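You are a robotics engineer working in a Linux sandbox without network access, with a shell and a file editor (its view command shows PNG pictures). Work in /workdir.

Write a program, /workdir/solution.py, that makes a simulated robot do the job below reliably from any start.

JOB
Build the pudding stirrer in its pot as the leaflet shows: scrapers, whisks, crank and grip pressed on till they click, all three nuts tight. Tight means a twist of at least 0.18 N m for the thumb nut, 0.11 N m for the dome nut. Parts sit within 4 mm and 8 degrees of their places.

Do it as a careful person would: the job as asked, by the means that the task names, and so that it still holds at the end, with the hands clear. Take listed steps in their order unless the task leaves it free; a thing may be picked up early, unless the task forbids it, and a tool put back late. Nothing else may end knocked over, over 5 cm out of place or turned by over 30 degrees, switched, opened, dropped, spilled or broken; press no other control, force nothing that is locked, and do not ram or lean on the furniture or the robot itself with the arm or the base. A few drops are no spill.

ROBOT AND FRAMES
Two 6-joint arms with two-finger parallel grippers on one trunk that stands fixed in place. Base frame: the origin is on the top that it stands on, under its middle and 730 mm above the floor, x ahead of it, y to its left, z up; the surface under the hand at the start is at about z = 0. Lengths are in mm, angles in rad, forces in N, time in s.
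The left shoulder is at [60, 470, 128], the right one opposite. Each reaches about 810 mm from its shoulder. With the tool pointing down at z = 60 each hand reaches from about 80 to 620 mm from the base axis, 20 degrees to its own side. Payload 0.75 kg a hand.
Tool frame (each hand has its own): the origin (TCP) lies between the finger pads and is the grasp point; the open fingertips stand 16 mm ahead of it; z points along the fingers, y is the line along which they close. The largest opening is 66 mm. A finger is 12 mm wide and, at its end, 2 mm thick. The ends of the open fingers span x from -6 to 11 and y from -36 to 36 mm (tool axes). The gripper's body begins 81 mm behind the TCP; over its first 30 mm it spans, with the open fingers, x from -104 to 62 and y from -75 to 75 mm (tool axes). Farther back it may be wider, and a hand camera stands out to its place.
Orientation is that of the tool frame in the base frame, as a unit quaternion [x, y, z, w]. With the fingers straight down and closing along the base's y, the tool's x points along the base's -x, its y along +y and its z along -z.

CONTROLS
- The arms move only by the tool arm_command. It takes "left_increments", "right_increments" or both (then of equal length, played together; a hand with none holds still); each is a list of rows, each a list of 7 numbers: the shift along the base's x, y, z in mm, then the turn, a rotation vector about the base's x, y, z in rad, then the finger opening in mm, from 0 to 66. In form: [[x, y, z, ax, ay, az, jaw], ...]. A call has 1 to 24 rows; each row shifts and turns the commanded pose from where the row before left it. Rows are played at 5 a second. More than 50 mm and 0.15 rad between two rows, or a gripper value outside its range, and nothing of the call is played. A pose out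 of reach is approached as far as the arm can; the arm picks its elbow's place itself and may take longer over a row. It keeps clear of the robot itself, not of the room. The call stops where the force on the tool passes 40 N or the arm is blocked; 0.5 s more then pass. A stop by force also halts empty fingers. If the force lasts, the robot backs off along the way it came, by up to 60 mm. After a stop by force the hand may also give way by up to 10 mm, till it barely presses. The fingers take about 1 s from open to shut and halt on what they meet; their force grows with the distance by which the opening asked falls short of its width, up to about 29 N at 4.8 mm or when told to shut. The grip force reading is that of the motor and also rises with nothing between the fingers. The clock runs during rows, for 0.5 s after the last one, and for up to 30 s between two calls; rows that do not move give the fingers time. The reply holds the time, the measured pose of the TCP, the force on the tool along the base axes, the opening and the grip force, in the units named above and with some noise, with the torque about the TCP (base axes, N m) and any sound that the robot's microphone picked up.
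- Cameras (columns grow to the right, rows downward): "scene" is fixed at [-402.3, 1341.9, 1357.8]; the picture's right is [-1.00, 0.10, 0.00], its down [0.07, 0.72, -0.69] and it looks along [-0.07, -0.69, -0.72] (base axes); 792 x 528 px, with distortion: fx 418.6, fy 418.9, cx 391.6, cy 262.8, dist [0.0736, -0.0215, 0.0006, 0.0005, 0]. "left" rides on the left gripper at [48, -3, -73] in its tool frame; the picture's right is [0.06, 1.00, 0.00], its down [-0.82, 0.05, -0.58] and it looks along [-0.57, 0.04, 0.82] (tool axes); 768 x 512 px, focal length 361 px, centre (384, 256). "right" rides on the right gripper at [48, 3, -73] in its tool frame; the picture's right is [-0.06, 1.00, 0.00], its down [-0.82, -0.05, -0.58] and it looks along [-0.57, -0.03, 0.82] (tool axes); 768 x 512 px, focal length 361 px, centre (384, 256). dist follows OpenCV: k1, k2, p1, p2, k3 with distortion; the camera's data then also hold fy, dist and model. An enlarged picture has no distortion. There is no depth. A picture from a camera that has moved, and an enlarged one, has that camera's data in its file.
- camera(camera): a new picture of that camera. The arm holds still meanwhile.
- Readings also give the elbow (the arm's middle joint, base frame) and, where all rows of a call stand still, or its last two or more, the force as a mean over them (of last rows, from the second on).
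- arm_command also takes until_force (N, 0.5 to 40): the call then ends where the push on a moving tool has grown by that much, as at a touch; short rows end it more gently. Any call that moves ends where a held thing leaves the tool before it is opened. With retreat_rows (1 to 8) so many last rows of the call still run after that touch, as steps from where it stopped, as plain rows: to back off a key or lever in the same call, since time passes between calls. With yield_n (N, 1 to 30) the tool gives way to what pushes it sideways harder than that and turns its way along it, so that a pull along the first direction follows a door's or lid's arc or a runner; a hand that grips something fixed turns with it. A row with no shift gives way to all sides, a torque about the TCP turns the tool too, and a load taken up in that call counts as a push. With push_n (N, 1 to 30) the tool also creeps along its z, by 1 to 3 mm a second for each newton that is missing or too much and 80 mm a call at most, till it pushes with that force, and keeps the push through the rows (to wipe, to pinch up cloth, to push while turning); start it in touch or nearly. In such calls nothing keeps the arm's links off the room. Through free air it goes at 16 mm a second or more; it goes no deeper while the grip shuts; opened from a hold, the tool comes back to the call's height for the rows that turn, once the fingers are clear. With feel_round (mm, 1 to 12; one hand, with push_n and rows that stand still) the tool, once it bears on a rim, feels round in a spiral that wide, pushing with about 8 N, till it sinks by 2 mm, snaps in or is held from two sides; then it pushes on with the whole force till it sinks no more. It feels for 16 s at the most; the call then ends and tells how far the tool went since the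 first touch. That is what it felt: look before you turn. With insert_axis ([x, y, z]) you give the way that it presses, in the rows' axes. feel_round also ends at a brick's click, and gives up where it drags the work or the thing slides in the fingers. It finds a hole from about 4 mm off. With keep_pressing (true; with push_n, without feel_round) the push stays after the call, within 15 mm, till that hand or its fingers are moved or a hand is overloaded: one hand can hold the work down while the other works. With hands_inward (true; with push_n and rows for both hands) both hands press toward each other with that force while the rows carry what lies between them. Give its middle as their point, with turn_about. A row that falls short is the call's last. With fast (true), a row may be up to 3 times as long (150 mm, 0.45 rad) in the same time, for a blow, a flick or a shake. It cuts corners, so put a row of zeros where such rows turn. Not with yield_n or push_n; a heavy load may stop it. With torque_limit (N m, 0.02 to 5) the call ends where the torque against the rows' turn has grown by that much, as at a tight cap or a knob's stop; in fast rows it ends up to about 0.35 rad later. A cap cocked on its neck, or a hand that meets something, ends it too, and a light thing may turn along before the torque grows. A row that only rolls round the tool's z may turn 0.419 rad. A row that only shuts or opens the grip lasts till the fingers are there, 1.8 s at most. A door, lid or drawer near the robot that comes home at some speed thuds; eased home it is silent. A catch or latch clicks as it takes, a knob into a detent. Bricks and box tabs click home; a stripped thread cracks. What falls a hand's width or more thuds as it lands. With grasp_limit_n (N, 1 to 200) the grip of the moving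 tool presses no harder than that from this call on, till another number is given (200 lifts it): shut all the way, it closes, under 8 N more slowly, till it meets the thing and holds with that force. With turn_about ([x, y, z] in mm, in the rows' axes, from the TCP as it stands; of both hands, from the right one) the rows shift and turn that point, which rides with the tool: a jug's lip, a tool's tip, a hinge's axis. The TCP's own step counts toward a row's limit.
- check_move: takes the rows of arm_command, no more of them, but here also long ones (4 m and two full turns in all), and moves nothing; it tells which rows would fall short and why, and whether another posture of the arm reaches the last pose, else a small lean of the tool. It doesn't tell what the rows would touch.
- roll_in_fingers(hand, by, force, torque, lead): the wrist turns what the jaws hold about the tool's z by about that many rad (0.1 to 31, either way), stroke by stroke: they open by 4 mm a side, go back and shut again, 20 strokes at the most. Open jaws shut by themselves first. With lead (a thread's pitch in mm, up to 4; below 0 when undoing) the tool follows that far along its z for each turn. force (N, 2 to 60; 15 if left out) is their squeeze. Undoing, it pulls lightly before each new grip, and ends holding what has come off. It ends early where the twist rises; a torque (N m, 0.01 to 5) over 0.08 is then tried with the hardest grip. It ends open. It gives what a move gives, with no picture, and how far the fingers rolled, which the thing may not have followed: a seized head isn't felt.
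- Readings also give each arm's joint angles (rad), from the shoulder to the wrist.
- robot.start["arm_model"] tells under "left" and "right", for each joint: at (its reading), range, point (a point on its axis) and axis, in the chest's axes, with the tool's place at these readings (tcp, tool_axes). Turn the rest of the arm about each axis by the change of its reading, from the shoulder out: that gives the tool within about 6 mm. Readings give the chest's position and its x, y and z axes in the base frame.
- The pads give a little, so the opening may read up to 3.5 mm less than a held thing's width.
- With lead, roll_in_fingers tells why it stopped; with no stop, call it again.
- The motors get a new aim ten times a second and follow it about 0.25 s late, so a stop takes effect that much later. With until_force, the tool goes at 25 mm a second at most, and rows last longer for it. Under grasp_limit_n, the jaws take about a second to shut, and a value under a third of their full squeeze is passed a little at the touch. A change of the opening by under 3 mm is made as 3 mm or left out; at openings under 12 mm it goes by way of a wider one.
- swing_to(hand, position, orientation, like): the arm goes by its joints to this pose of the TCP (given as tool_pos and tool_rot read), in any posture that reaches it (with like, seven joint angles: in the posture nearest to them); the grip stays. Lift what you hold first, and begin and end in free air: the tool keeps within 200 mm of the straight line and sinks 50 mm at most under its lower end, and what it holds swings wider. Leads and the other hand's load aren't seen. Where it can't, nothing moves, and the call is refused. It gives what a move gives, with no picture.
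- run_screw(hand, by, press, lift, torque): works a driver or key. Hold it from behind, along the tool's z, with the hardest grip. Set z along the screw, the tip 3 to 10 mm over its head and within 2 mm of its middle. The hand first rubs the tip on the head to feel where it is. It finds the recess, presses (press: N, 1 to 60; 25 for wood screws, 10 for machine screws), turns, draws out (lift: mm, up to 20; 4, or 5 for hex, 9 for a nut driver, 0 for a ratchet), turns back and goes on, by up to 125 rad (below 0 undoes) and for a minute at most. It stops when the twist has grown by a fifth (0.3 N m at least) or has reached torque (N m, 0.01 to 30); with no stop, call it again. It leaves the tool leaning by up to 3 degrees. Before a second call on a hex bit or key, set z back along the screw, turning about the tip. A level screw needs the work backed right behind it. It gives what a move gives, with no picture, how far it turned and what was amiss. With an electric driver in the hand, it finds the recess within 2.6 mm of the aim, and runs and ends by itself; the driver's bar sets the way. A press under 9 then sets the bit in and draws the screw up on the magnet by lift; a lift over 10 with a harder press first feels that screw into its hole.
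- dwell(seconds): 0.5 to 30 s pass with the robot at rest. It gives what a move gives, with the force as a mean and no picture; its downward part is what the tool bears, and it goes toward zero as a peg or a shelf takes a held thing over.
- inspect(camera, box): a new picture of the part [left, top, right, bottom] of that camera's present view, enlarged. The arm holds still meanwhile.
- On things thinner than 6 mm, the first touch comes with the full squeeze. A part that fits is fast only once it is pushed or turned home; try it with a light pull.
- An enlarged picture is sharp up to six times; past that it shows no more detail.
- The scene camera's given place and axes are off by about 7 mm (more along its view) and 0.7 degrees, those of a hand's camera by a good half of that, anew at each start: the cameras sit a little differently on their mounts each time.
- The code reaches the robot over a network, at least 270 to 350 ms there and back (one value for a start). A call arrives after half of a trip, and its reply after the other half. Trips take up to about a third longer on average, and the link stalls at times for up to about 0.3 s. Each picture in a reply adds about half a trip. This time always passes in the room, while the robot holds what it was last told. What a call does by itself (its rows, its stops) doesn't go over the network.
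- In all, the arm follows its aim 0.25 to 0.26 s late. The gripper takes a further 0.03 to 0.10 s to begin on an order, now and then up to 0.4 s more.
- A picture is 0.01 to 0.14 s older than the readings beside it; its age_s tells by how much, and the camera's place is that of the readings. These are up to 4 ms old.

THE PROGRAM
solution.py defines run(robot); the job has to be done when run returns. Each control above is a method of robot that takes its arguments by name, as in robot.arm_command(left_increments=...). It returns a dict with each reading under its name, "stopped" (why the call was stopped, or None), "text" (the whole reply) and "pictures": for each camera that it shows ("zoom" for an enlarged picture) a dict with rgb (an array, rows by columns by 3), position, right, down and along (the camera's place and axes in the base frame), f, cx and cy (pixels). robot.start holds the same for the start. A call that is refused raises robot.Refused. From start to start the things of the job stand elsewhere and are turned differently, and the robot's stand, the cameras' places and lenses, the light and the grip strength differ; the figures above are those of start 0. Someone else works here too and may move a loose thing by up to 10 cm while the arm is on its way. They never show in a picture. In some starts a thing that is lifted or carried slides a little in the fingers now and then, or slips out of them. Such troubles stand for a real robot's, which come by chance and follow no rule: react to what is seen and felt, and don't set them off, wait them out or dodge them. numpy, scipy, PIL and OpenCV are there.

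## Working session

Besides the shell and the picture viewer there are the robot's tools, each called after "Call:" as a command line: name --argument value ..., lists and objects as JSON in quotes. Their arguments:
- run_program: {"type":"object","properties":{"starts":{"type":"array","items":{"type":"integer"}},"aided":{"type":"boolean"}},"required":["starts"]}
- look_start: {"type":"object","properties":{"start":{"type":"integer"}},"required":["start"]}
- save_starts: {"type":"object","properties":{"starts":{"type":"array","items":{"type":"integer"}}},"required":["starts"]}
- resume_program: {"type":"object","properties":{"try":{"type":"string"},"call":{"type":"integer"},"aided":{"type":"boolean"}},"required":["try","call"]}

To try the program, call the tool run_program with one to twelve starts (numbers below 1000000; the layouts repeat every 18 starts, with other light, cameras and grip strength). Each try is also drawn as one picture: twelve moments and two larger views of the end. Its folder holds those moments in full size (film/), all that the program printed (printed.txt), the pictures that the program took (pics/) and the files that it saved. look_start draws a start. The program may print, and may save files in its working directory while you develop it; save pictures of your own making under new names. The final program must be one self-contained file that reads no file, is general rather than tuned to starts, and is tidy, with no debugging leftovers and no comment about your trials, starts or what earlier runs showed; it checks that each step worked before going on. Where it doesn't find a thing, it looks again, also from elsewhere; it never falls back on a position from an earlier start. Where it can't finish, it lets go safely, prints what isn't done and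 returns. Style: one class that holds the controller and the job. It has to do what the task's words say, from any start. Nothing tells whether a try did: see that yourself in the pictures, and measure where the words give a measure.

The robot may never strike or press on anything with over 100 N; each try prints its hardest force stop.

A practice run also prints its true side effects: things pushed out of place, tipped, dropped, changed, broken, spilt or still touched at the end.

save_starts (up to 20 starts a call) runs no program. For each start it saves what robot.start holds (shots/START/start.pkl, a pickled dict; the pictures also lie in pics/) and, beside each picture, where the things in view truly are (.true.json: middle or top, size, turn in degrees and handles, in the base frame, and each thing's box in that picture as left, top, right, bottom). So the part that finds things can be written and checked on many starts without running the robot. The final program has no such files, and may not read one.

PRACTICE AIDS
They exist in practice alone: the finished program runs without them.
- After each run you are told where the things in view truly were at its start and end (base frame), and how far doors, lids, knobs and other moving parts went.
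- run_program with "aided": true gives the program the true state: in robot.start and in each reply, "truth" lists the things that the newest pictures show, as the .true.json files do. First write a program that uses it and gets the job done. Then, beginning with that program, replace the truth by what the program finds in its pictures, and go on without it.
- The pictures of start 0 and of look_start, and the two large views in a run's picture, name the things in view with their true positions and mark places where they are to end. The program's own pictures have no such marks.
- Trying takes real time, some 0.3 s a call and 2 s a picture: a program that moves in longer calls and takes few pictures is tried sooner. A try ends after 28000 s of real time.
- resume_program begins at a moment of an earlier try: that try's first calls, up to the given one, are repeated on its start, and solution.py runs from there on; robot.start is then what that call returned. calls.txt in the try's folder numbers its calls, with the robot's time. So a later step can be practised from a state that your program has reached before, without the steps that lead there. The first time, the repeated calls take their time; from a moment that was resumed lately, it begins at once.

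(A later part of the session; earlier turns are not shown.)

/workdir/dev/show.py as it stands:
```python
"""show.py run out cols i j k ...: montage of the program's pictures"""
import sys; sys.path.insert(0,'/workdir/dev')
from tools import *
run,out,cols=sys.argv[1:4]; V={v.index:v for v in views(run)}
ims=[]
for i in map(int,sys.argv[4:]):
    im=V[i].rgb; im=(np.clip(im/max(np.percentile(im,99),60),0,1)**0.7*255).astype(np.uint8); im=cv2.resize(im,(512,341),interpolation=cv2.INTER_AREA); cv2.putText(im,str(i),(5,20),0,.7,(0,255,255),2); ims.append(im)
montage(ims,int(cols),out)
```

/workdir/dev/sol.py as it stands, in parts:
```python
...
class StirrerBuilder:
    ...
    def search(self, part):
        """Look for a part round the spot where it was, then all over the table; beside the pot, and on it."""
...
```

View /workdir/runs/050_start1009/film.png

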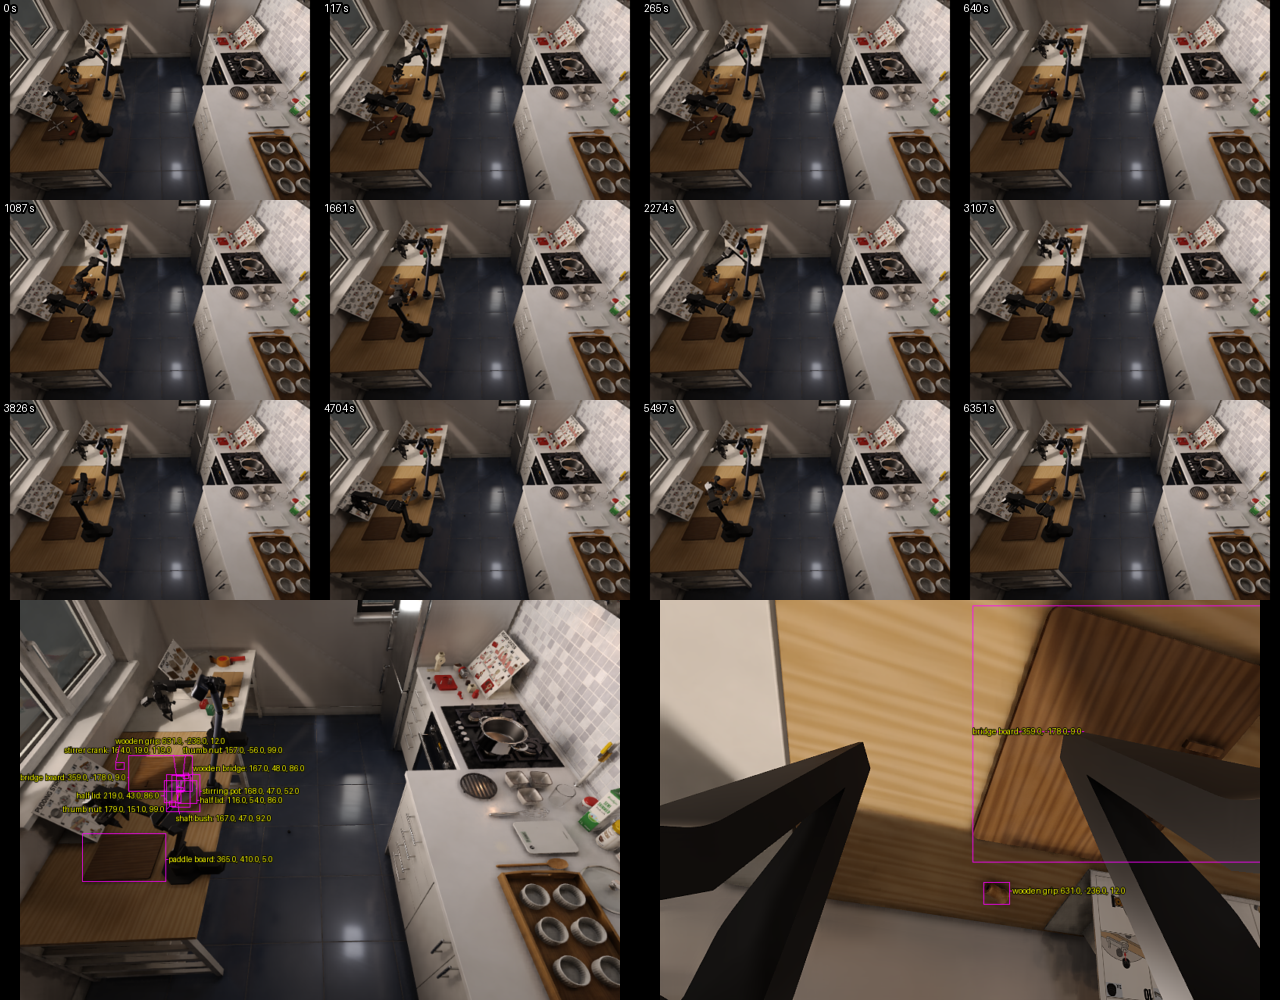

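```bash
cd /workdir && sed -n 470,500p runs/050_start1009/out.txt | cut -c1-230; sed -n 195,216p runs/050_start1009/out.txt | cut -c1-200
```

```text
[1129 2614s]     fit dome nut [305, 306, 307] 0.24 at [160.25  40.4  122.51] d [-0.85  0.14 -0.46] r [-0.8  9.5  1.4] tilt 34.6 yaw 66.9
[1129 2614s]     fit dome nut [305, 306, 307] 0.29 at [161.24  45.6  121.03] d [-0.14 -0.34 -0.22] r [  0.5   5.5 -18.2] tilt 5.9 yaw 46.5
[1129 2614s]     fit dome nut [305, 306, 307] 0.27 at [157.59  40.   127.92] d [-0.89  1.83 -2.  ] r [-18.2  -2.8   4.6] tilt 43.2 yaw 67.5
[1135 2628s]     fit crank [308, 309, 310] 0.84 at [174.97  45.74 103.54] d [ 0.23 -0.15  0.18] r [-0.1  0.  -0.4] tilt 0.1 yaw -93.4
[1141 2641s]     fit dome nut [311, 312, 313] 0.23 at [171.78  38.34 125.95] d [-3.27 -2.05 -1.79] r [-18.3   1.4  18.1] tilt 18.9 yaw 82.1
[1141 2641s]     fit dome nut [311, 312, 313] 0.28 at [173.    47.22 119.18] d [-0.77 -0.1  -2.21] r [-2.4  3.5 18.3] tilt 11.3 yaw 83.1
[1141 2641s]     fit dome nut [311, 312, 313] 0.24 at [166.27  44.37 125.34] d [ 0.18  0.63 -2.23] r [  1.6  -0.6 -12.2] tilt 15.7 yaw 53.6
[1141 2641s]     fit dome nut [311, 312, 313] 0.25 at [171.62  44.67 131.22] d [-0.72  0.23  2.3 ] r [-14.2   9.6  -4.9] tilt 34.1 yaw 68.2
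[1141 2641s]     fit dome nut [311, 312, 313] 0.28 at [166.64  42.63 132.57] d [ 0.86 -0.02 -0.72] r [ 9.5 11.2 -7.7] tilt 8.1 yaw 57.9
[1165 2701s]     fit dome nut [321, 322, 323] 0.18 at [211.68 107.05  84.53] d [-1.78 -0.49 -5.42] r [-34.7 -30.6   3.1] tilt 60.7 yaw 11.5
[1165 2701s]     close dome nut [321, 322, 323] 0.22 at [212.31 114.    83.79] d [-1.31 -1.28 -2.41] col 0.28 tilt 30.1 yaw 168.9
[1173 2725s]     fit dome nut [324, 325, 326] 0.20 at [293.84 -68.74  24.03] d [-2.38  1.76  3.1 ] r [10.5 -6.4  4.5] tilt 79.5 yaw 95.0
[1173 2725s]     close dome nut [324, 325, 326] 0.24 at [294.27 -68.91  23.39] d [-1.9   1.01  2.26] col 0.03 tilt 80.6 yaw 90.6
[1180 2742s]     fit dome nut [327, 328, 329] 0.20 at [219.11 -62.59   9.2 ] d [-0.08  2.09 -6.41] r [-35.1  -3.1  -4.8] tilt 127.1 yaw 176.5
[1180 2742s]     close dome nut [327, 328, 329] 0.22 at [219.07 -63.35  13.35] d [-1.02  3.24  1.83] col 0.11 tilt 101.2 yaw 178.0
[1204 2808s]     fit dome nut [337, 338, 339] 0.18 at [148.76 126.6   90.18] d [-0.59 -0.56 -2.08] r [-11.8 -12.4 -22.6] tilt 82.0 yaw -0.5
[1204 2808s]     close dome nut [337, 338, 339] 0.21 at [136.79 125.98  89.98] d [-7.55  0.14 -1.81] col 0.22 tilt 79.2 yaw 29.1
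[1213 2840s]     fit dome nut [340, 341, 342] 0.56 at [172.62 -88.85  83.12] d [ -0.74   4.44 -11.4 ] r [-9.  24.3  1.6] tilt 90.9 yaw 176.9
[1219 2853s]     fit dome nut [343, 344, 345] 0.45 at [172.81 -87.71  83.87] d [ 0.01  0.98 -0.87] r [-8.3 24.6 -1.4] tilt 100.3 yaw 168.9
[1219 2853s]     fit dome nut [343, 344, 345] 0.43 at [175.2  -76.22  78.3 ] d [0.52 0.61 0.82] r [ 10.1 -22.1   7.8] tilt 92.9 yaw 179.4
[1219 2853s]     fit dome nut [343, 344, 345] 0.58 at [174.02 -76.73  78.37] d [1.19 0.06 0.26] r [8.5 3.3 1.6] tilt 96.6 yaw 176.7
[1219 2853s]     fit dome nut [343, 344, 345] 0.46 at [172.64 -87.75  83.84] d [-0.19 -1.04 -0.85] r [-4.5 11.1 -1.1] tilt 100.0 yaw 168.6
[1219 2853s]     fit dome nut [343, 344, 345] 0.37 at [172.36 -87.97  83.89] d [ 0.08 -3.28 -0.71] r [-12.4 -28.1   0.3] tilt 99.5 yaw 168.0
[1219 2853s]   search dome nut -> None  24s
[1219 2853s]   sits_right dome nut T[175.  45.8 116.8] 12.00 -> False [-121.07  -56.23  -33.15] 
[1219 2853s] TROUBLE the dome nut does not sit right ['install', 'put_on', 'check_seat']
[1220 2858s]   draw_back -> None  
[1227 2877s]     fit crank [346, 347, 348] 0.83 at [175.12  45.63 103.44] d [ 0.13 -0.12 -0.12] r [ 0.  -0.1 -0. ] tilt 0.0 yaw -93.4
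[1236 2904s]     fit dome nut [349, 350, 351] 0.51 at [172.39 -88.92  82.71] d [-0.08 -1.05  0.04] r [ 6.8 -0.1 -1. ] tilt 93.2 yaw 174.2
[1236 2904s]     fit dome nut [349, 350, 351] 0.53 at [172.58 -88.81  82.93] d [ 0.12 -0.93  0.29] r [ 7.3 10.9 -2.3] tilt 93.0 yaw 172.9
[1236 2904s]     fit dome nut [349, 350, 351] 0.50 at [172.5  -88.88  82.81] d [ 0.05 -1.    0.17] r [ 4.5 -0.9  4. ] tilt 93.1 yaw 176.7
[502 1140s] === STEP 7 bush
[508 1152s]     fit group [158, 159, 160] 0.54 at [177.48  48.92   6.25] d [-0.1   0.01 -0.08] r [ 0.  -0.3  0.1] tilt 0.1 yaw -93.0
[508 1152s]     fit group [158, 159, 160] 0.54 at [177.47  48.92   6.24] d [-0.1   0.01 -0.09] r [ 0.  -0.3 -0.3] tilt 0.1 yaw -92.9
[508 1152s]     fit group [158, 159, 160] 0.34 at [177.41  48.92   6.1 ] d [-0.13 -0.04 -0.22] r [ 0.1 -0.3  2.7] tilt 0.1 yaw -95.8
[508 1152s]     fit group [158, 159, 160] 0.30 at [177.5   48.89   6.59] d [0.06 0.03 0.27] r [-0.  -0.2 -1.9] tilt 0.2 yaw -88.7
[508 1152s]     fit group [158, 159, 160] 0.23 at [184.79  50.56   5.12] d [-0.46 -0.75 -1.21] r [ 0.4  0.  -1.2] tilt 0.4 yaw -82.3
[515 1168s]     fit group [161, 162, 163] 0.72 at [177.85  46.21   2.25] d [-0.07  0.25  0.34] r [-0.  0. -0.] tilt 0.3 yaw -92.8
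[523 1190s]     fit bush [164, 165, 166] 0.87 at [ 280.65 -370.9     1.41] d [-0.18  0.28  1.16] r [ 5.5 -0.8  0.6] tilt 0.2 yaw -179.7
[523 1190s]     close bush [164, 165, 166] 0.87 at [ 280.65 -370.9     1.41] d [0. 0. 0.] col 0.57 tilt 0.2 yaw -154.6
[524 1190s]   permits right T[ 284.7 -368.9  29.2] -> True  
[524 1190s]   choose_grasp bush . -> (right,T[ 284.7 -368.9  29.2],52.00) lean 0 
[526 1203s]     fit bush [167] 0.86 at [ 280.48 -370.97    1.36] d [-0.16 -0.07 -0.05] r [-0.  0. -0.] tilt 0.2 yaw -154.6
[528 1207s]   settle right T[ 284.7 -368.9  29.2] [ 4.5  0.  11. ] -> 0.46  
[529 1208s]   take_hold right bush -> None w 30.4 span 32.0 
[531 1210s]     fit bush [168] 0.83 at [ 281.97 -370.04   27.17] d [-0.18 -0.14 -0.06] r [ 0.  -0.1  0.1] tilt 0.4 yaw -154.7
[531 1210s]   fetch bush . -> (right,T[0. 0. 1.]) lean 0 8s
[533 1217s]     fit group [169] 0.80 at [177.85  45.1    0.78] d [ 0.05 -0.74 -1.48] r [-0.4  0.1  0. ] tilt 0.7 yaw -92.8
[534 1217s]     fit bush [170] 0.51 at [176.41  53.35 139.24] d [-0.39  0.05 -0.28] r [ -0.2 -14.8  -0.3] tilt 14.5 yaw -92.5
[534 1217s] TROUBLE the right hand cannot reach [178.  58. 158.] ['install', 'put_on', 'centre_shaft', 'hover', 'settle', 'posture']
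[535 1223s]   draw_back -> None  
[541 1238s]     fit group [171, 172, 173] 0.71 at [177.76  45.96   2.15] d [-0.08 -0.16 -0.1 ] r [-0.1  0.  -0. ] tilt 0.4 yaw -92.9
[541 1238s]   fetch bush . -> (right,T[0. 0. 1.]) lean 15 
```

```bash
cd /workdir && cat src/25_parts.py | sed -n 1,172p
```

```text
# ---------------------------------------------------------------- the parts, each in its own frame
# The origin lies under the middle of the part's hole or axis, and z is up as it is fitted.

RIM, STUD, TANG, PIN, CRANK_PIN, KNOB, HUB = 80.0, 103.5, 60.0, 46.0, 59.0, 47.5, 13.3
ENDS = (1, -1)
PEGGED = ("scraper", "whisk", "thumb nut", "dome nut", "grip")
YAWS, PITCHES = np.arange(24) * np.pi / 12, (0, 0.2, -0.2, 0.45, -0.45)


def peg(radius, low, high, at=(0, 0), chamfer=1.0):
    return lathe((radius, low), (radius, high - chamfer), (radius - chamfer, high), at=at)


def segment(radius, chord, height):
    angles = np.linspace(np.arcsin(chord / radius), np.pi - np.arcsin(chord / radius), 13)
    return np.c_[radius * np.cos(angles), radius * np.sin(angles), np.full(13, height)]


def pot_pieces():
    yield from (mark(circle(radius, height), Z) for radius, height in ((81.5, RIM), (84.6, RIM), (85.5, 78.7)))
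    for first, second in zip(circle(1, 0, count=24), np.roll(circle(1, 0, count=24), -1, 0)):
        stave = np.array([82.5 * first, 84.5 * first, 84.5 * second, 82.5 * second])
        yield solid(stave, stave + 79.5 * Z, drawn=False)
    for end in ENDS:
        yield block(40, 39.5, 75.5, RIM, at=(102 * end, 0))
        yield block(13.4, 47, 68.5, 79.8, 3, (128.7 * end, 0), 2.9)
        yield peg(3, RIM, 103, (STUD * end, 0))


def paddle_pieces():
    yield from (block(153.4, 14, 0, 5), block(14, 153.4, 0, 5), peg(4.9, 70.5, 110.3, chamfer=0.6), peg(4, 110, 122.3))
    yield lathe((7.95, 5), (7.95, 66.5), (7.2, 69), (5.5, 70.5))
    for end in ENDS:
        yield block(14, 3.8, 5, 27, at=(TANG * end, 0))
        yield peg(2.95, 5, 23.5, (0, PIN * end))


WHISK_ENDS = (lathe((8, 0), (8.45, 0.5), (8.45, 20)), peg(7.5, 48, 62, chamfer=2))
BODIES = {
    "pot": shape(*pot_pieces(), spacing=2.5),
    "paddle": shape(*paddle_pieces(), spacing=2),
    "scraper": shape(block(29.8, 13.3, 0, 24, 2), block(29.8, 13.3, 24, 54.9, 2.05, bevel=2), block(34, 1.8, 2.5, 52.5),
                     mark(oblong(15, 4.8, 0), -Z)),
    "whisk": shape(*WHISK_ENDS, mark(circle(3.5, 20), Z), mark(circle(4.3, 0), -Z)),
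    "bridge": shape(block(240, 32, 0, 12, 6), mark(circle(11.1, 12), Z),
                    *[mark(circle(4.3, 12, (STUD * end, 0)), Z) for end in ENDS], spacing=2),
    "bush": shape(lathe((8.65, 0), (9.85, 1.2), (9.85, 11)), lathe((16, 11), (16, 20.6), (15.6, 21)),
                  mark(circle(5.55, 21), Z), mark(circle(5.55, 1), -Z)),
    "thumb nut": shape(lathe((13.3, 0), (13.3, 13.9)), mark(circle(3.3, 13.9), Z), mark(circle(3.3, 0), -Z)),
    "lid": shape(solid(segment(86.3, 18, 5.5), segment(86.3, 18, 7.4)), solid(segment(79, 19, 0), segment(79, 19, 5.5)),
                 lathe((8.3, 7.4), (8.3, 11.2), at=(0, KNOB)), peg(11, 11.2, 23.5, (0, KNOB), 2.1), spacing=2),
    "crank": shape(lathe((12, 0), (12, HUB)), mark(circle(5.4, HUB), Z), block(63, 16, 0, 7.8, 6.5, (36.5, 0), 0.8),
                   peg(4, 7.8, 33.9, (CRANK_PIN, 0), 1.2)),
    "dome nut": shape(lathe((12.8, 0), (12.8, 13), (11, 17), (7.5, 18.9), (3.5, 19.8), (0.3, 20)),
                      mark(circle(5.3, 0), -Z), mark(circle(4.3, 1), -Z)),
    "grip": shape(lathe((11, 0), (11, 27.2)), lathe((11, 27.2), (13.5, 33.5), (12, 40.8), (5.9, 43.8)),
                  mark(circle(5.3, 0), -Z)),
    "narrow board": shape(block(260, 310, 0, 10, 12), spacing=3),
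    "wide board": shape(block(280, 310, 0, 10, 12), spacing=3),
}
BOARDS = ("narrow board", "wide board")


BULKS = dict(BODIES, whisk=shape(*WHISK_ENDS, lathe((8.5, 17), (15, 26), (17.4, 35), (15, 44), (8.5, 52))))
TABLE, LEAFLET = shape(block(2000, 3000, -50, 0), spacing=100), shape(block(440, 330, 0, 30), spacing=5)
WALL_BEHIND_LEAFLET = shape(block(200, 3000, 0, 1000, at=(168, 0)), spacing=100)
ARM_FOOT = shape(lathe((100, 0), (100, 25)), lathe((65, 0), (65, 150)), spacing=5)
TRUNK = shape(lathe((52, 0), (52, 110), at=(20, 5)), lathe((25, 0), (25, 330), at=(-15, 5)), spacing=5)
POT_ROOM = shape(lathe((86, 0), (86, RIM)), block(272, 48, 66, 103), spacing=5)
POT_SHADOW = shape(lathe((86, 0), (86, RIM)), block(272, 48, 0, 103), spacing=5)
POT_TOPS = (shape(lathe((86, 0), (86, RIM + 2)), spacing=5), shape(block(170, 32, 0, RIM + 12), spacing=5))

# width: between the pads, held from above. top, side, bottom: the height on the part that the pads' middle takes
# when the fingers come from there. clear: how far over its seat it is carried. entry: how far over its seat it meets
# its peg or rim. symmetry: 0 for a round part.
KINDS = {name: SimpleNamespace(width=width, top=top, side=side, bottom=bottom, clear=clear, entry=entry, symmetry=symmetry)
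         for name, width, top, side, bottom, clear, entry, symmetry in (
             ("pot", None, None, None, None, None, None, 2),
             ("paddle", 10, 85, None, None, 105, 79, 2),
             ("scraper", 13, 40, 13, 8, 78, 22, 2),
             ("whisk", 15, 57.5, 9, 8, 78, 18.5, 0),
             ("bridge", 32, 6.5, None, None, 66, 47, 2),
             ("bush", 32, 16.8, 16, 3.5, 62, 46, 0),
             ("thumb nut", 27, 7.5, 7, 6, 35, 11, 0),
             ("lid", 22, 16, None, None, 62, 12, 1),
             ("crank", 24, 7.5, None, None, 45, 25, 1),
             ("dome nut", 26, 7.5, 7, 4, 35, 12, 0),
             ("grip", 27, 33, 9, 6, 48, 26, 0))}

# count: how many there are. tilts: in degrees, at which it can lie.
# tint: what its red, green and blue are weighed by, so that it comes out at about 1 against its surroundings.
PLAIN, GREY, BLACK, WHITE = (0, 0, 0), (-0.8, 0, 1.3), (-0.7, -1.3, 1.3), (-0.8, 0, 1.5)
RED, BRASS, BEECH = (1.2, -1.2, 0), (0, 1.6, -1.6), (0, 7.6, -5.9)
LOOKS = {name: SimpleNamespace(count=count, tilts=tilts, tint=np.float32(tint))
         for name, count, tilts, tint in (
             ("narrow board", 1, [0], PLAIN),
             ("wide board", 1, [0], PLAIN),
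             ("pot", 1, [0], PLAIN),
             ("paddle", 1, [0], GREY),
             ("bridge", 1, [0], PLAIN),
             ("lid", 2, [0], PLAIN),
             ("crank", 1, [0], GREY),
             ("scraper", 2, [0, 90, 180], RED),
             ("thumb nut", 2, [0, 90], BRASS),
             ("bush", 1, [0, 90, 180], WHITE),
             ("dome nut", 1, [0, 90, 180], BLACK),
             ("whisk", 2, [0, 90, 108], BLACK),
             ("grip", 1, [0, 86], BEECH))}


def holds(kind, way, pitch=0.0, height=None):
    """Tool poses on a part, in its frame, with the fingers coming from its top, side or bottom."""
    sizes = KINDS[kind]
    if getattr(sizes, way) is None:
        return []
    pad = (0, KNOB * (kind == "lid"), height or getattr(sizes, way))
    if kind in ("scraper", "bridge", "crank"):
        yaws = YAWS[::6] if way == "side" else YAWS[::12]
    else:
        yaws = YAWS
    leans = {"top": [0], "side": [np.pi / 2, -np.pi / 2], "bottom": [np.pi]}[way]
    on_tool = PAD * (0, 0, 1) if way == "top" and kind.endswith("nut") else PAD
    return [tool_pose(pad, yaw, lean + pitch) @ pose(-on_tool) for yaw in yaws for lean in leans]


def turned(kind, seats):
    """Seats, each in all the turns that look alike for this kind of part."""
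    count = KINDS[kind].symmetry or 16
    return [seat @ turn(2 * np.pi * k / count * Z) for seat in seats for k in range(count)]


def squeezed(kind, hold):
    """A part's pose on the tool once the pads have turned it square to them and drawn it to their middle."""
    if kind in ("scraper", "bridge"):
        face = max(hold[:3, :2].T, key=lambda axis: abs(axis[1]))
        hold = about(PAD, swing(face, np.sign(face[1]) * Y)) @ hold
    else:
        hold = about(PAD, swing(hold[:3, 2], hold[:3, 2] * (1, 0, 1))) @ hold
    return shift(y=-apply(hold, (0, KNOB * (kind == "lid"), 0))[1]) @ hold


def span_between(kind, hold, depth=18.0):
    """How wide a part is between the pads, down to some depth, given its pose on the tool."""
    points = apply(hold, BULKS[kind].points)
    near = (np.abs(points - (PAD[0], 0, depth - 16)) < (9, OPEN / 2, 16)).all(1)
    return 2 * np.abs(points[near, 1]).max() if near.any() else 0.0


# ---------------------------------------------------------------- the gripper, in the tool's frame

PAD, TIP, PAD_GIVE = np.array([4.5, 0.0, 11.0]), np.array([5.5, 0.0, 16.0]), 1.3
NUT_DEPTH = 19.5
FINGER = ((-72, -20, 20, 7.5, 28), (-50, -28.5, 29.5, 6.9, 28), (-20, -16, 19, 3.8, 21), (0, -7, 13, 1.7, 10.5),
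          (16, 0, 10, 0, 2))


@lru_cache(maxsize=None)
def fingers(opening):
    """The two fingers and their rail."""
    pair = [solid(*[oblong(x1 - x0, y1 - y0, z, at=((x0 + x1) / 2, end * (opening + y0 + y1) / 2))
                    for z, x0, x1, y0, y1 in FINGER]) for end in ENDS]
    return shape(*pair, block(42, 152, -102, -72))


HOUSING = shape(block(70, 152, -103, -90), block(42, 20, -93, -71, at=(41, 0)), block(80, 66, -235, -100, at=(-5, 0)),
                solid(oblong(76, 56, -137, at=(-75, 0)), oblong(76, 56, -112, at=(-75, 0)), oblong(14, 56, -92, at=(-99, 0))),
                spacing=3)
ROLLING_HAND = shape(lathe((56, -72), (56, -50), (22, 16)), lathe((84, -103), (84, -71)), lathe((118, -137), (118, -92)),
                     lathe((58, -235), (58, -137)), spacing=4)
ARM_LINK = shape(block(70, 80, -30, FOREARM), spacing=8)
```

```bash
cd /workdir && grep -n "=== STEP" runs/050_start1009/out.txt | tail -3; sed -n 432,466p runs/050_start1009/out.txt | cut -c1-230
```

```text
423:[1006 2345s] === STEP 12 crank
449:[1080 2502s] === STEP 13 dome nut
823:    checkpoint(b,f's{k}'); t=time.time(); b.note('=== STEP',k,name); step(); b.step=k+1; b.note('done %.0fs real, cpu %.0f'%(time.time()-t,time.process_time()))
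[1028 2395s]     fit crank [283] 0.80 at [ 291.32 -152.61   34.63] d [ 0.12 -0.22  0.62] r [-0.1 -0.6 -0.1] tilt 0.3 yaw -89.4
[1028 2395s]   fetch crank . -> (right,T[ 0.  0. 97.2]) lean 0 
[1030 2400s]     fit group [284] 0.69 at [176.22  45.58   1.33] d [ 0.1  -0.59 -0.84] r [ 0.1 -0.1 -0. ] tilt 0.5 yaw -92.7
[1031 2400s]     fit crank [285] 0.84 at [175.56  47.   155.91] d [ 0.07 -0.02 -0.08] r [ 0.2  0.  -0.1] tilt 1.1 yaw -92.6
[1039 2418s]   settle right T[175.4 50.5 152.4] [ 3.39 -0.17 20.08] -> 1.48  
[1040 2418s]     fit crank [286] 0.82 at [175.66  45.61 129.1 ] d [-0.03 -0.06  0.21] r [-0.4 -0.2 -0.1] tilt 0.7 yaw -93.0
[1040 2418s]     fit crank [286] 0.80 at [175.74  45.53 129.22] d [0. 0. 0.] r [-0. -0.  0.] tilt 0.9 yaw -93.0
[1044 2426s]   lower right T[175.3 46.7 103.3] -> 0.56 [-0.33 -0.36  0.62] ['stopped in row 1 (right hand): the force on the tool changed by as much as '] 
[1054 2452s]     fit crank [287, 288, 289] 0.83 at [174.84  46.58 104.5 ] d [-0.14  0.32  0.63] r [-0.1  0.1 -0.1] tilt 0.0 yaw -93.0
[1054 2452s]   sits_right crank T[175.3 46.7 103.3] 5.00 -> True [ 0.11 -0.43  1.18] 
[1060 2465s]     fit crank [290, 291, 292] 0.80 at [174.84  46.5  104.78] d [ 0.03 -0.08  0.27] r [0. 0. 0.] tilt 0.1 yaw -93.0
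[1063 2475s]     fit crank [293] 0.85 at [174.5   46.09 104.01] d [-0.31 -0.39 -0.72] r [-0.1  0.1  0. ] tilt 0.2 yaw -93.0
[1067 2483s]   settle right T[174.9 49.5 138.7] [ 5.5  0.  16. ] -> 0.34  
[1078 2499s]   push right True [([-2.0, -8.0, 0.0], [-0.5, -2.9, 0.1]), ([2.0, 8.0, 10.0], [-0.5, -2.8, -0.2]), ([-0.0, -2.0, 7.0], [-0.5, -2.7, -0.2]), ([-0.0, -3.0, 9.0], [-0.5, -2.8, -0.3]), ([-1.0, -5.0, 14.0], [-0.5, -2.7, -0
[1080 2502s]   press_home crank -> None  
[1080 2502s] done 107s real, cpu 149
[1080 2502s] CHECKPOINT s13 call 1080
[1080 2502s] === STEP 13 dome nut
[1088 2524s]     fit crank [294, 295, 296] 0.84 at [174.58  45.92 103.39] d [-0.3  -0.57 -1.38] r [-0.  -0.  -0.1] tilt 0.0 yaw -93.0
[1096 2546s]     fit dome nut [297, 298, 299] 0.79 at [ 171.17 -298.25    0.9 ] d [ 0.03 -0.3  -0.13] r [-0.3 -0.7 -1.4] tilt 0.8 yaw -1.4
[1096 2546s]     close dome nut [297, 298, 299] 0.78 at [ 171.19 -298.05    0.75] d [-0.01  0.12 -0.15] col 1.00 tilt 0.3 yaw 175.1
[1097 2546s]   permits right T[ 171.3 -298.  20.2] -> True  
[1098 2546s]   permits right T[ 172.6 -296.  19.8] -> True  
[1099 2546s]   permits right T[ 172.1 -295.8  19.8] -> True  
[1099 2546s]   choose_grasp dome nut . -> (right,T[ 172.1 -295.8  19.8],45.60) lean 12 
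[1101 2555s]     fit dome nut [300] 0.84 at [ 171.21 -298.11    0.8 ] d [ 0.   -0.1   0.05] r [ 0.2 -0.1  0. ] tilt 0.2 yaw 175.1
[1104 2561s]   settle right T[ 172.1 -295.8  19.8] [ 4.5  0.  11. ] -> 0.33  
[1105 2563s]   take_hold right dome nut -> None w 24.3 span 25.6 
[1107 2565s]     fit dome nut [301] 0.65 at [ 172.02 -296.72   26.2 ] d [-0.16 -0.23  0.51] r [ 0.6 -2.   1.5] tilt 2.1 yaw 173.8
[1107 2565s]   fetch dome nut . -> (right,T[ 0.  0. 13.3]) lean 14 
[1109 2571s]     fit crank [302] 0.84 at [174.41  45.42 103.05] d [-0.23 -0.44 -0.23] r [-0.2  0.1 -0.2] tilt 0.3 yaw -93.2
[1110 2571s]     fit dome nut [303] 0.66 at [171.36  46.46 143.33] d [ 0.49  0.18 -0.66] r [-0.8  2.1 -1.5] tilt 0.8 yaw 66.2
[1116 2583s]   settle right T[176.2 44.7 150.4] [-1.52 -0.01 17.8 ] -> 0.55  
[1117 2583s]     fit dome nut [304] 0.66 at [174.39  46.61 133.87] d [ 0.37 -0.01 -0.38] r [-0.1  1.2 -0.2] tilt 1.3 yaw 64.6
[1117 2583s]     fit dome nut [304] 0.65 at [174.75  46.29 133.44] d [ 0.01 -0.   -0.02] r [-0.  0. -0.] tilt 0.3 yaw 64.4
```

```bash
cd /workdir && sed -n 466,470p runs/050_start1009/out.txt | cut -c1-230; cat dev/trace.py; python3 dev/trace.py runs/050_start1009 s13 0 1108 1126 right 2>&1 | cut -c1-220; python3 dev/show.py runs/050_start1009 pics/m1.png 3 302 303 304 305 306 307
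```

```text
[1117 2583s]     fit dome nut [304] 0.65 at [174.75  46.29 133.44] d [ 0.01 -0.   -0.02] r [-0.  0. -0.] tilt 0.3 yaw 64.4
[1119 2587s]   lower right T[174.6 45.9 116.7] -> 8.12 [-0.25 -2.25 10.51] ['stopped in row 3 (right hand): the force on the tool changed by as much as '] 
[1129 2614s]     fit dome nut [305, 306, 307] 0.22 at [173.88  44.96 123.99] d [ 2.5   0.93 -3.67] r [ 1.8 17.2 -1.5] tilt 17.5 yaw 64.1
[1129 2614s]     fit dome nut [305, 306, 307] 0.23 at [167.97  45.19 130.95] d [ 0.53 -0.45  0.85] r [-5.1  2.8 -0.9] tilt 44.8 yaw 71.8
[1129 2614s]     fit dome nut [305, 306, 307] 0.24 at [160.25  40.4  122.51] d [-0.85  0.14 -0.46] r [-0.8  9.5  1.4] tilt 34.6 yaw 66.9
"""trace.py run ck n0 first last hand: tool poses of calls"""
import sys; sys.path.insert(0,'/workdir/dev')
from off import *
run,ck,n0,a,c,h=sys.argv[1:7]; n0,a,c=int(n0),int(a),int(c)
b,m,L=at(run,ck)
for i in range(a,c+1):
    n,kw,r,_=L[i-n0]
    if 'left_joint angles' not in r: print(i,n); continue
    b.take_readings(r); T=b.tool(h); rows=np.array(kw.get(h+'_increments',[[0]*7]))
    print(i,len(rows),rows[:,:6].sum(0),rows[-1,6],'| tcp',T[:3,3],'ax',T[:3,2],'j6 %.2f'%b.arms[h].joints[5],'w',b.arms[h].width,'F',b.arms[h].force,'T',r[h+'_ft_torque'],(r['stopped'] or '')[:40])
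1108 22 [ -1.78 339.51 116.63   0.22   0.27  -1.87] 0.0 | tcp [173.41  45.54 161.28] ax [-0.17  0.13 -0.98] j6 1.98 w 24.3 F [-2.2 -4.8  0.3] T [-0.22, -0.03, 0.05] 
1109 inspect
1110 inspect
1111 1 [ 3.27 -2.87  9.93  0.01 -0.02 -0.03] 0.0 | tcp [176.91  45.13 159.12] ax [-0.15  0.12 -0.98] j6 2.01 w 24.3 F [ 4.8 13.1  2.1] T [-0.19, 0.11, 0.06] 
1112 6 [  0.4    0.29 -21.77  -0.02   0.01  -0.  ] 0.0 | tcp [179.38  45.01 150.79] ax [-0.15  0.13 -0.98] j6 2.00 w 24.3 F [1.3 1.6 2.5] T [-0.17, 0.13, 0.07] 
1113 6 [-3.16 -0.38 -0.34 -0.01 -0.    0.01] 0.0 | tcp [175.96  46.88 152.75] ax [-0.15  0.12 -0.98] j6 2.01 w 24.3 F [1.3 0.3 3.3] T [-0.19, 0.1, 0.04] 
1114 6 [ 0.12 -1.16 -1.15  0.    0.   -0.  ] 0.0 | tcp [176.4   43.85 147.04] ax [-0.16  0.12 -0.98] j6 2.00 w 24.3 F [ -3.1 -10.7  -2.7] T [0.21, 0.03, -0.03] 
1115 6 [-0.06  0.29  1.12  0.   -0.   -0.  ] 0.0 | tcp [175.79  44.69 151.56] ax [-0.16  0.13 -0.98] j6 2.00 w 24.3 F [0.3 1.6 3. ] T [-0.18, 0.14, 0.0] 
1116 6 [ 0.11 -0.01 -0.28 -0.   -0.   -0.  ] 0.0 | tcp [176.2   45.12 151.31] ax [-0.15  0.13 -0.98] j6 2.00 w 24.3 F [-0.3  1.1  2.8] T [-0.21, 0.13, 0.04] 
1117 inspect
1118 5 [ -0.56  -0.67 -18.77  -0.     0.     0.  ] 0.0 | tcp [175.78  43.73 142.57] ax [-0.15  0.12 -0.98] j6 2.00 w 24.3 F [-3.2 -8.8 -3.3] T [0.21, -0.08, -0.07] stopped in row 4 (right hand): the force
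1119 3 [ -0.25   0.34 -18.19  -0.01   0.01   0.  ] 0.0 | tcp [176.04  42.6  144.95] ax [-0.16  0.12 -0.98] j6 2.00 w 24.3 F [ -4.  -11.9  -3.8] T [0.2, 0.01, -0.05] stopped in row 3 (right hand): the force
1120 1 [0. 0. 0. 0. 0. 0.] 34.3 | tcp [175.74  41.48 145.45] ax [-0.16  0.11 -0.98] j6 2.00 w 34.4 F [0.2 2.6 1.4] T [-0.19, 0.14, 0.0] 
1121 5 [ 8.59 -3.11 39.28 -0.    0.01 -0.01] 34.3 | tcp [184.68  39.41 184.08] ax [-0.17  0.11 -0.98] j6 2.01 w 34.4 F [ -3.9 -14.2  -3.6] T [0.19, -0.05, -0.01] 
1122 16 [  83.95 -440.49   80.99   -0.06   -0.23    1.  ] 34.3 | tcp [ 269.54 -398.23  269.26] ax [-0.02 -0.   -1.  ] j6 0.06 w 34.4 F [3.8 1.5 3.3] T [0.13, -0.21, 0.01] 
1123 1 [0 0 0 0 0 0] 0 | tcp [ 268.67 -399.09  268.62] ax [-0.02 -0.01 -1.  ] j6 0.05 w 34.4 F [4.6 2.  1.2] T [0.09, -0.11, -0.02] 
1124 inspect
1125 1 [0 0 0 0 0 0] 0 | tcp [ 268.12 -399.36  268.15] ax [-0.02 -0.01 -1.  ] j6 0.05 w 34.4 F [4.  0.4 3. ] T [0.07, 0.02, -0.03] 
1126 inspect
```

View /workdir/pics/m1.png

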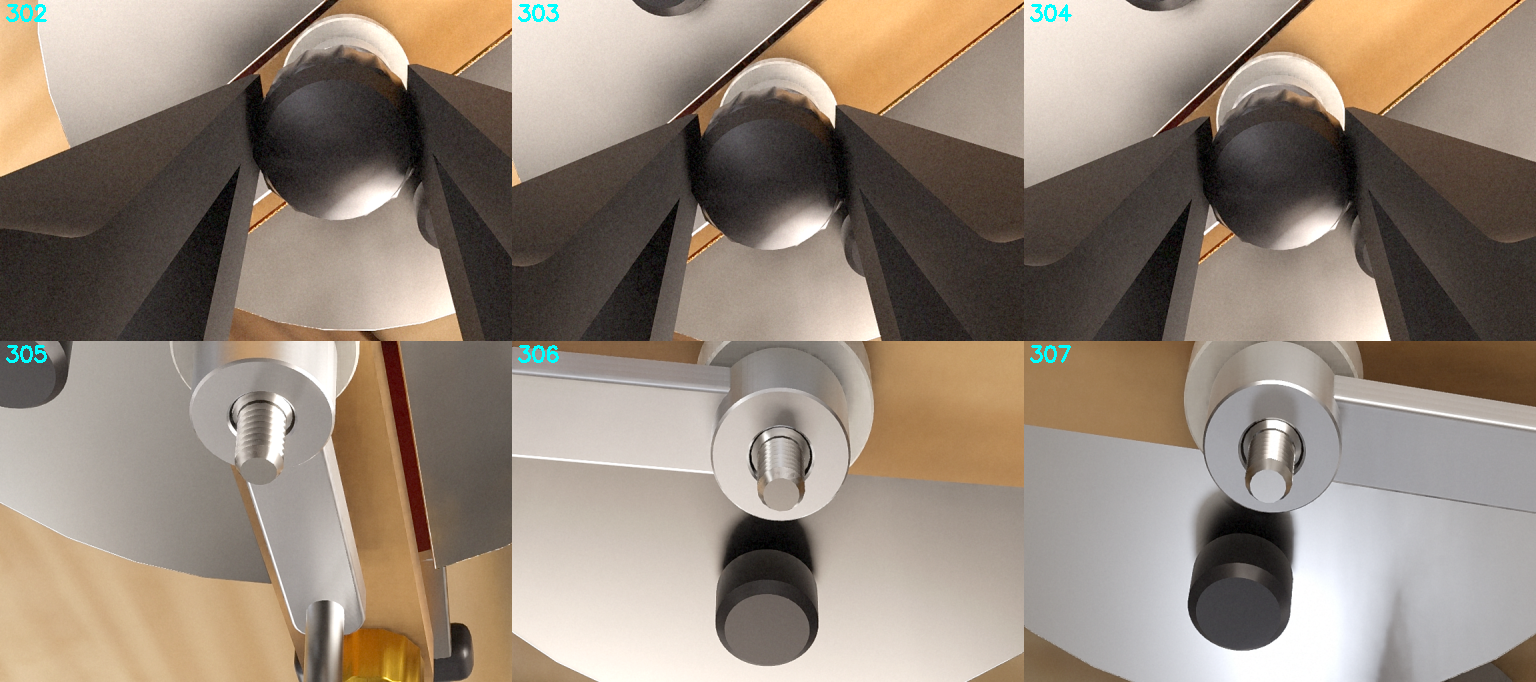

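```bash
cd /workdir && cat > /tmp/lw.py <<'E'
import re,glob,sys
for f in sorted(glob.glob('runs/04[58]_*/out.txt')+glob.glob('runs/05*/out.txt')):
    step=None; out=[]
    for l in open(f):
        m=re.search(r'=== STEP \d+ (.*)',l)
        if m: step=m[1]
        m=re.search(r'  lower \w+ T\[.*?\] (?:\S+ )?-> (\S+) \[(.*?)\]',l)
        if m and step in sys.argv[1:]:
            v=[float(x) for x in m[2].split()]
            out.append(f"{step[:5]} {float(m[1]):.1f}/{v[2]:.1f} xy {(v[0]**2+v[1]**2)**.5:.1f}")
    print(f[5:19],' | '.join(out))
E
python3 /tmp/lw.py "thumb nut" "dome nut"; python3 /tmp/lw.py bridge bush lid crank paddle| cut -c1-250
```

```text
045_start146/o thumb 4.1/4.1 xy 2.1 | thumb 5.5/6.0 xy 0.5 | dome  8.5/8.5 xy 2.2
045_start198/o thumb 5.7/5.7 xy 0.6 | thumb 5.1/7.5 xy 0.7 | dome  9.1/11.4 xy 1.6
045_start199/o thumb 5.4/5.4 xy 0.5 | thumb 4.0/4.0 xy 0.4 | dome  7.4/7.7 xy 2.7
045_start201/o thumb 6.2/6.3 xy 2.1 | thumb 6.9/9.0 xy 1.5 | dome  7.3/7.3 xy 1.8
045_start202/o thumb 7.2/7.2 xy 1.1 | thumb 8.8/8.8 xy 1.4 | dome  13.3/15.5 xy 1.6 | dome  15.2/15.2 xy 0.5 | dome  10.4/10.8 xy 4.8 | dome  10.5/10.6 xy 1.3
045_start207/o 
045_start209/o thumb 8.8/8.8 xy 2.0 | thumb 6.1/8.1 xy 0.9 | dome  8.0/8.4 xy 1.6
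045_start7/out thumb 5.2/5.2 xy 0.5 | thumb 4.4/4.4 xy 1.2 | dome  7.6/7.6 xy 0.4
048_start1000/ thumb 3.4/3.4 xy 3.5 | thumb 4.4/4.4 xy 1.7 | dome  7.1/7.3 xy 2.8
048_start1001/ thumb 5.0/5.0 xy 2.2 | thumb 5.8/7.1 xy 1.1 | dome  8.0/8.1 xy 0.7
048_start1002/ thumb 4.0/4.0 xy 0.9 | thumb 4.4/4.4 xy 0.6 | dome  7.9/7.9 xy 1.7
048_start1003/ thumb 5.2/5.2 xy 0.8 | thumb 5.1/5.8 xy 0.7 | dome  8.1/8.1 xy 1.0
048_start1004/ thumb 6.3/6.3 xy 0.4 | thumb 5.2/5.2 xy 1.8 | dome  8.3/9.1 xy 1.5
048_start1005/ thumb 5.2/5.2 xy 2.6 | thumb 7.0/8.3 xy 2.9 | dome  8.4/8.4 xy 1.8
048_start202/o thumb 7.4/7.9 xy 2.5 | thumb 7.2/9.7 xy 1.0 | dome  10.2/10.5 xy 2.5
048_start207/o thumb 6.0/6.0 xy 2.8 | thumb 6.4/6.4 xy 1.4 | dome  8.3/8.5 xy 2.1
050_start1006/ thumb 5.2/5.2 xy 1.5 | thumb 5.5/7.4 xy 0.4 | dome  8.5/8.8 xy 0.8
050_start1007/ thumb 5.6/5.6 xy 0.9 | thumb 3.5/3.5 xy 0.1 | dome  9.0/9.3 xy 2.5
050_start1008/ thumb 5.2/5.2 xy 0.2 | thumb 4.9/6.3 xy 1.5 | dome  8.3/8.3 xy 0.9
050_start1009/ thumb 5.5/5.5 xy 0.8 | thumb 4.4/4.4 xy 0.8 | dome  8.1/10.5 xy 2.3
050_start1010/ thumb 3.8/3.8 xy 2.5 | thumb 4.7/5.4 xy 2.9 | dome  8.0/8.0 xy 1.5
050_start1011/ thumb 5.1/5.2 xy 1.9 | thumb 5.8/5.8 xy 0.8 | dome  8.2/8.2 xy 1.0
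050_start1012/ thumb 5.3/5.3 xy 2.2 | thumb 6.8/7.0 xy 0.6 | dome  8.9/9.0 xy 2.0
050_start1013/ thumb 9.0/9.1 xy 2.0 | thumb 5.1/5.4 xy 0.5 | dome  7.8/7.8 xy 1.0
045_start146/o paddl -0.8/-0.8 xy 3.4 | paddl -0.9/-0.9 xy 0.3 | bridg 0.7/0.7 xy 1.1 | bush -2.1/-2.1 xy 0.2 | bush -0.3/-0.3 xy 0.6 | lid -0.7/-0.7 xy 0.5 | lid -0.1/-0.1 xy 0.8 | crank 1.9/1.9 xy 1.1
045_start198/o paddl -0.5/-0.5 xy 3.2 | paddl -0.5/-0.5 xy 0.6 | bridg 18.6/18.6 xy 1.5 | bush -1.7/-1.7 xy 1.0 | bush -0.6/-0.6 xy 1.6 | lid -0.1/-0.1 xy 0.4 | lid 0.1/0.1 xy 0.5 | crank 1.8/1.8 xy 1.6
045_start199/o paddl 0.7/0.7 xy 1.4 | paddl -1.0/-1.0 xy 0.9 | bridg -0.8/-0.8 xy 0.9 | bush 1.0/2.2 xy 0.6 | bush -0.1/0.0 xy 0.7 | lid -0.7/-0.7 xy 0.4 | lid -0.6/-0.6 xy 0.2 | crank 1.9/1.9 xy 0.3
045_start201/o paddl -0.4/-0.4 xy 2.7 | paddl -0.7/-0.7 xy 0.7 | bridg -0.7/-0.7 xy 0.7 | bush 24.5/24.5 xy 3.1 | bush 8.7/8.7 xy 2.8 | bush 15.6/15.6 xy 3.1 | bush -0.2/-0.2 xy 1.6 | bush -1.4/-1.4 xy 1.9 | bush 0.2/0.2 xy 0.9 | lid -0.7/-0.7 xy 0.5
045_start202/o paddl -1.6/-1.6 xy 2.8 | paddl 1.3/1.3 xy 2.4 | bridg 0.5/0.5 xy 1.3 | bush -0.4/-0.4 xy 1.2 | bush 2.1/2.2 xy 1.8 | lid -0.9/-0.9 xy 0.5 | lid 3.5/3.5 xy 3.8 | lid 0.3/0.3 xy 1.2 | lid 3.8/3.8 xy 1.6 | lid 0.4/0.4 xy 0.5 | crank 1.6/1
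045_start207/o paddl -3.0/-3.0 xy 3.1 | paddl -1.5/-1.5 xy 0.4
045_start209/o paddl 36.0/36.0 xy 4.6 | paddl -0.1/-0.1 xy 0.8 | bridg -0.4/-0.4 xy 0.4 | bush -1.5/-1.5 xy 0.6 | bush 1.4/1.4 xy 0.9 | lid -0.7/-0.7 xy 0.9 | lid -1.0/-1.0 xy 0.5 | crank 1.1/1.1 xy 0.2
045_start7/out paddl 0.8/0.8 xy 1.6 | paddl -1.3/-1.3 xy 0.6 | bridg -1.3/-1.3 xy 0.2 | bush -2.6/-2.6 xy 0.6 | bush -1.3/-1.3 xy 0.3 | lid -0.1/-0.1 xy 0.8 | lid -0.6/-0.6 xy 0.3 | crank 11.2/11.2 xy 0.5
048_start1000/ paddl -0.3/-0.3 xy 2.7 | paddl -0.3/-0.3 xy 0.8 | bridg -0.2/-0.2 xy 1.3 | bush -0.5/-0.5 xy 1.0 | bush -0.2/0.8 xy 1.0 | lid -0.6/-0.6 xy 0.8 | lid 0.3/0.3 xy 0.4 | crank 1.1/1.6 xy 0.6
048_start1001/ paddl -0.9/-0.9 xy 1.2 | paddl -0.9/-0.9 xy 1.0 | bridg -0.4/-0.4 xy 0.4 | bush -1.3/-1.3 xy 0.6 | bush 1.1/1.1 xy 0.2 | lid -0.2/-0.2 xy 0.8 | lid -0.8/-0.8 xy 0.1 | crank 1.0/1.0 xy 0.3
048_start1002/ paddl -0.4/-0.4 xy 1.4 | paddl -0.6/-0.6 xy 1.0 | bridg -0.2/-0.2 xy 0.4 | bush -1.4/-1.4 xy 0.7 | bush -0.2/-0.2 xy 0.3 | lid -0.5/-0.5 xy 0.9 | lid -0.3/-0.3 xy 0.8 | crank 1.4/1.4 xy 0.6
048_start1003/ paddl 2.1/2.1 xy 1.9 | paddl -1.1/-1.1 xy 0.5 | bridg -0.1/-0.1 xy 1.4 | bush -1.7/-1.7 xy 0.2 | bush 0.4/1.0 xy 1.1 | lid -1.3/-1.3 xy 1.1 | lid -0.5/-0.5 xy 0.3 | crank 0.5/0.7 xy 1.6
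048_start1004/ paddl 1.9/1.9 xy 2.6 | paddl -0.9/-0.9 xy 0.4 | bridg -0.5/-0.5 xy 2.1 | bush -0.7/-0.7 xy 0.8 | bush -0.8/-0.8 xy 1.5 | lid -0.4/-0.4 xy 0.7 | lid 0.2/0.2 xy 0.8 | crank 0.1/1.6 xy 1.5
048_start1005/ paddl 2.0/2.0 xy 1.2 | paddl -1.1/-1.1 xy 1.8 | bridg 43.9/43.9 xy 0.6 | bush 0.6/0.6 xy 1.3 | bush -3.1/-3.1 xy 0.6 | bush -0.2/-0.2 xy 1.4 | lid -1.1/-1.1 xy 1.1 | lid 0.7/0.7 xy 0.9 | crank 0.7/0.7 xy 1.0
048_start202/o paddl -3.4/-3.4 xy 1.7 | paddl 0.5/0.7 xy 2.3 | bridg -0.4/-0.4 xy 0.6 | bush -4.8/-4.8 xy 1.6 | bush 1.6/1.6 xy 1.3 | lid -0.1/-0.1 xy 1.0 | lid 0.7/0.7 xy 1.0 | crank 1.7/1.9 xy 1.0
048_start207/o paddl -0.2/-0.2 xy 2.3 | paddl -0.9/-0.9 xy 0.4 | bridg -0.6/-0.6 xy 0.4 | bush -5.5/-5.5 xy 1.9 | bush 0.0/0.0 xy 1.2 | lid -0.3/-0.3 xy 1.0 | lid -1.1/-1.1 xy 0.1 | crank 1.1/1.1 xy 1.3
050_start1006/ paddl -0.1/-0.1 xy 1.0 | paddl -1.2/-1.2 xy 0.9 | bridg 25.9/25.9 xy 2.1 | bush 0.9/0.9 xy 0.5 | bush 0.2/0.2 xy 0.8 | lid -0.1/-0.1 xy 0.6 | lid -0.5/-0.5 xy 0.4 | crank -0.5/-0.4 xy 1.0
050_start1007/ paddl 1.0/1.0 xy 2.0 | paddl -0.9/-0.9 xy 0.2 | bridg 0.6/0.6 xy 1.2 | bush -3.7/-3.7 xy 1.0 | bush 0.2/0.2 xy 0.2 | lid 0.2/0.2 xy 0.6 | lid 0.5/0.6 xy 1.2 | crank 1.5/1.5 xy 1.0
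050_start1008/ paddl 1.0/1.0 xy 1.3 | paddl -0.8/-0.8 xy 0.3 | bridg 0.7/0.7 xy 1.8 | bush -1.8/-1.8 xy 0.5 | bush -0.4/-0.4 xy 0.5 | lid 0.4/0.4 xy 0.7 | lid -1.4/-0.8 xy 1.6 | crank 1.4/2.2 xy 1.2
050_start1009/ paddl 1.0/1.0 xy 0.9 | paddl -1.3/-1.3 xy 0.3 | bridg -1.5/-0.9 xy 1.6 | bush -2.2/-2.2 xy 0.3 | bush 9.4/9.9 xy 4.2 | lid -1.1/-1.1 xy 0.6 | lid -0.8/-0.8 xy 0.8 | crank 0.6/0.6 xy 0.5
050_start1010/ paddl 0.3/0.3 xy 2.3 | paddl -0.3/-0.3 xy 0.8 | bridg -0.1/-0.1 xy 0.8 | bush -0.4/-0.4 xy 0.6 | bush 0.1/0.1 xy 0.3 | lid 0.7/0.7 xy 0.7 | lid -0.3/-0.3 xy 0.2 | crank 2.0/2.0 xy 1.2
050_start1011/ paddl 0.3/0.3 xy 1.5 | paddl -1.3/-1.3 xy 0.5 | bridg -0.6/-0.6 xy 0.4 | bush 0.4/0.4 xy 0.8 | bush 0.3/0.3 xy 1.2 | lid 0.1/0.1 xy 1.0 | lid -0.3/-0.3 xy 1.0 | crank 0.7/0.7 xy 1.0
050_start1012/ paddl -3.2/1.0 xy 0.4 | paddl 0.3/0.3 xy 0.5 | bridg -1.3/-1.3 xy 0.4 | bush -3.9/-3.2 xy 0.9 | bush 1.3/1.3 xy 0.5 | lid -0.0/-0.0 xy 0.3 | lid -0.6/-0.6 xy 0.7 | crank 1.0/1.3 xy 1.4
050_start1013/ paddl 34.2/34.2 xy 2.6 | paddl -0.4/-0.4 xy 1.5 | bridg 0.0/0.0 xy 0.4 | bush 0.2/0.2 xy 0.9 | bush 0.3/0.3 xy 0.1 | lid -0.4/-0.4 xy 1.2 | lid 0.6/0.6 xy 0.8 | crank 1.8/1.8 xy 0.5
```

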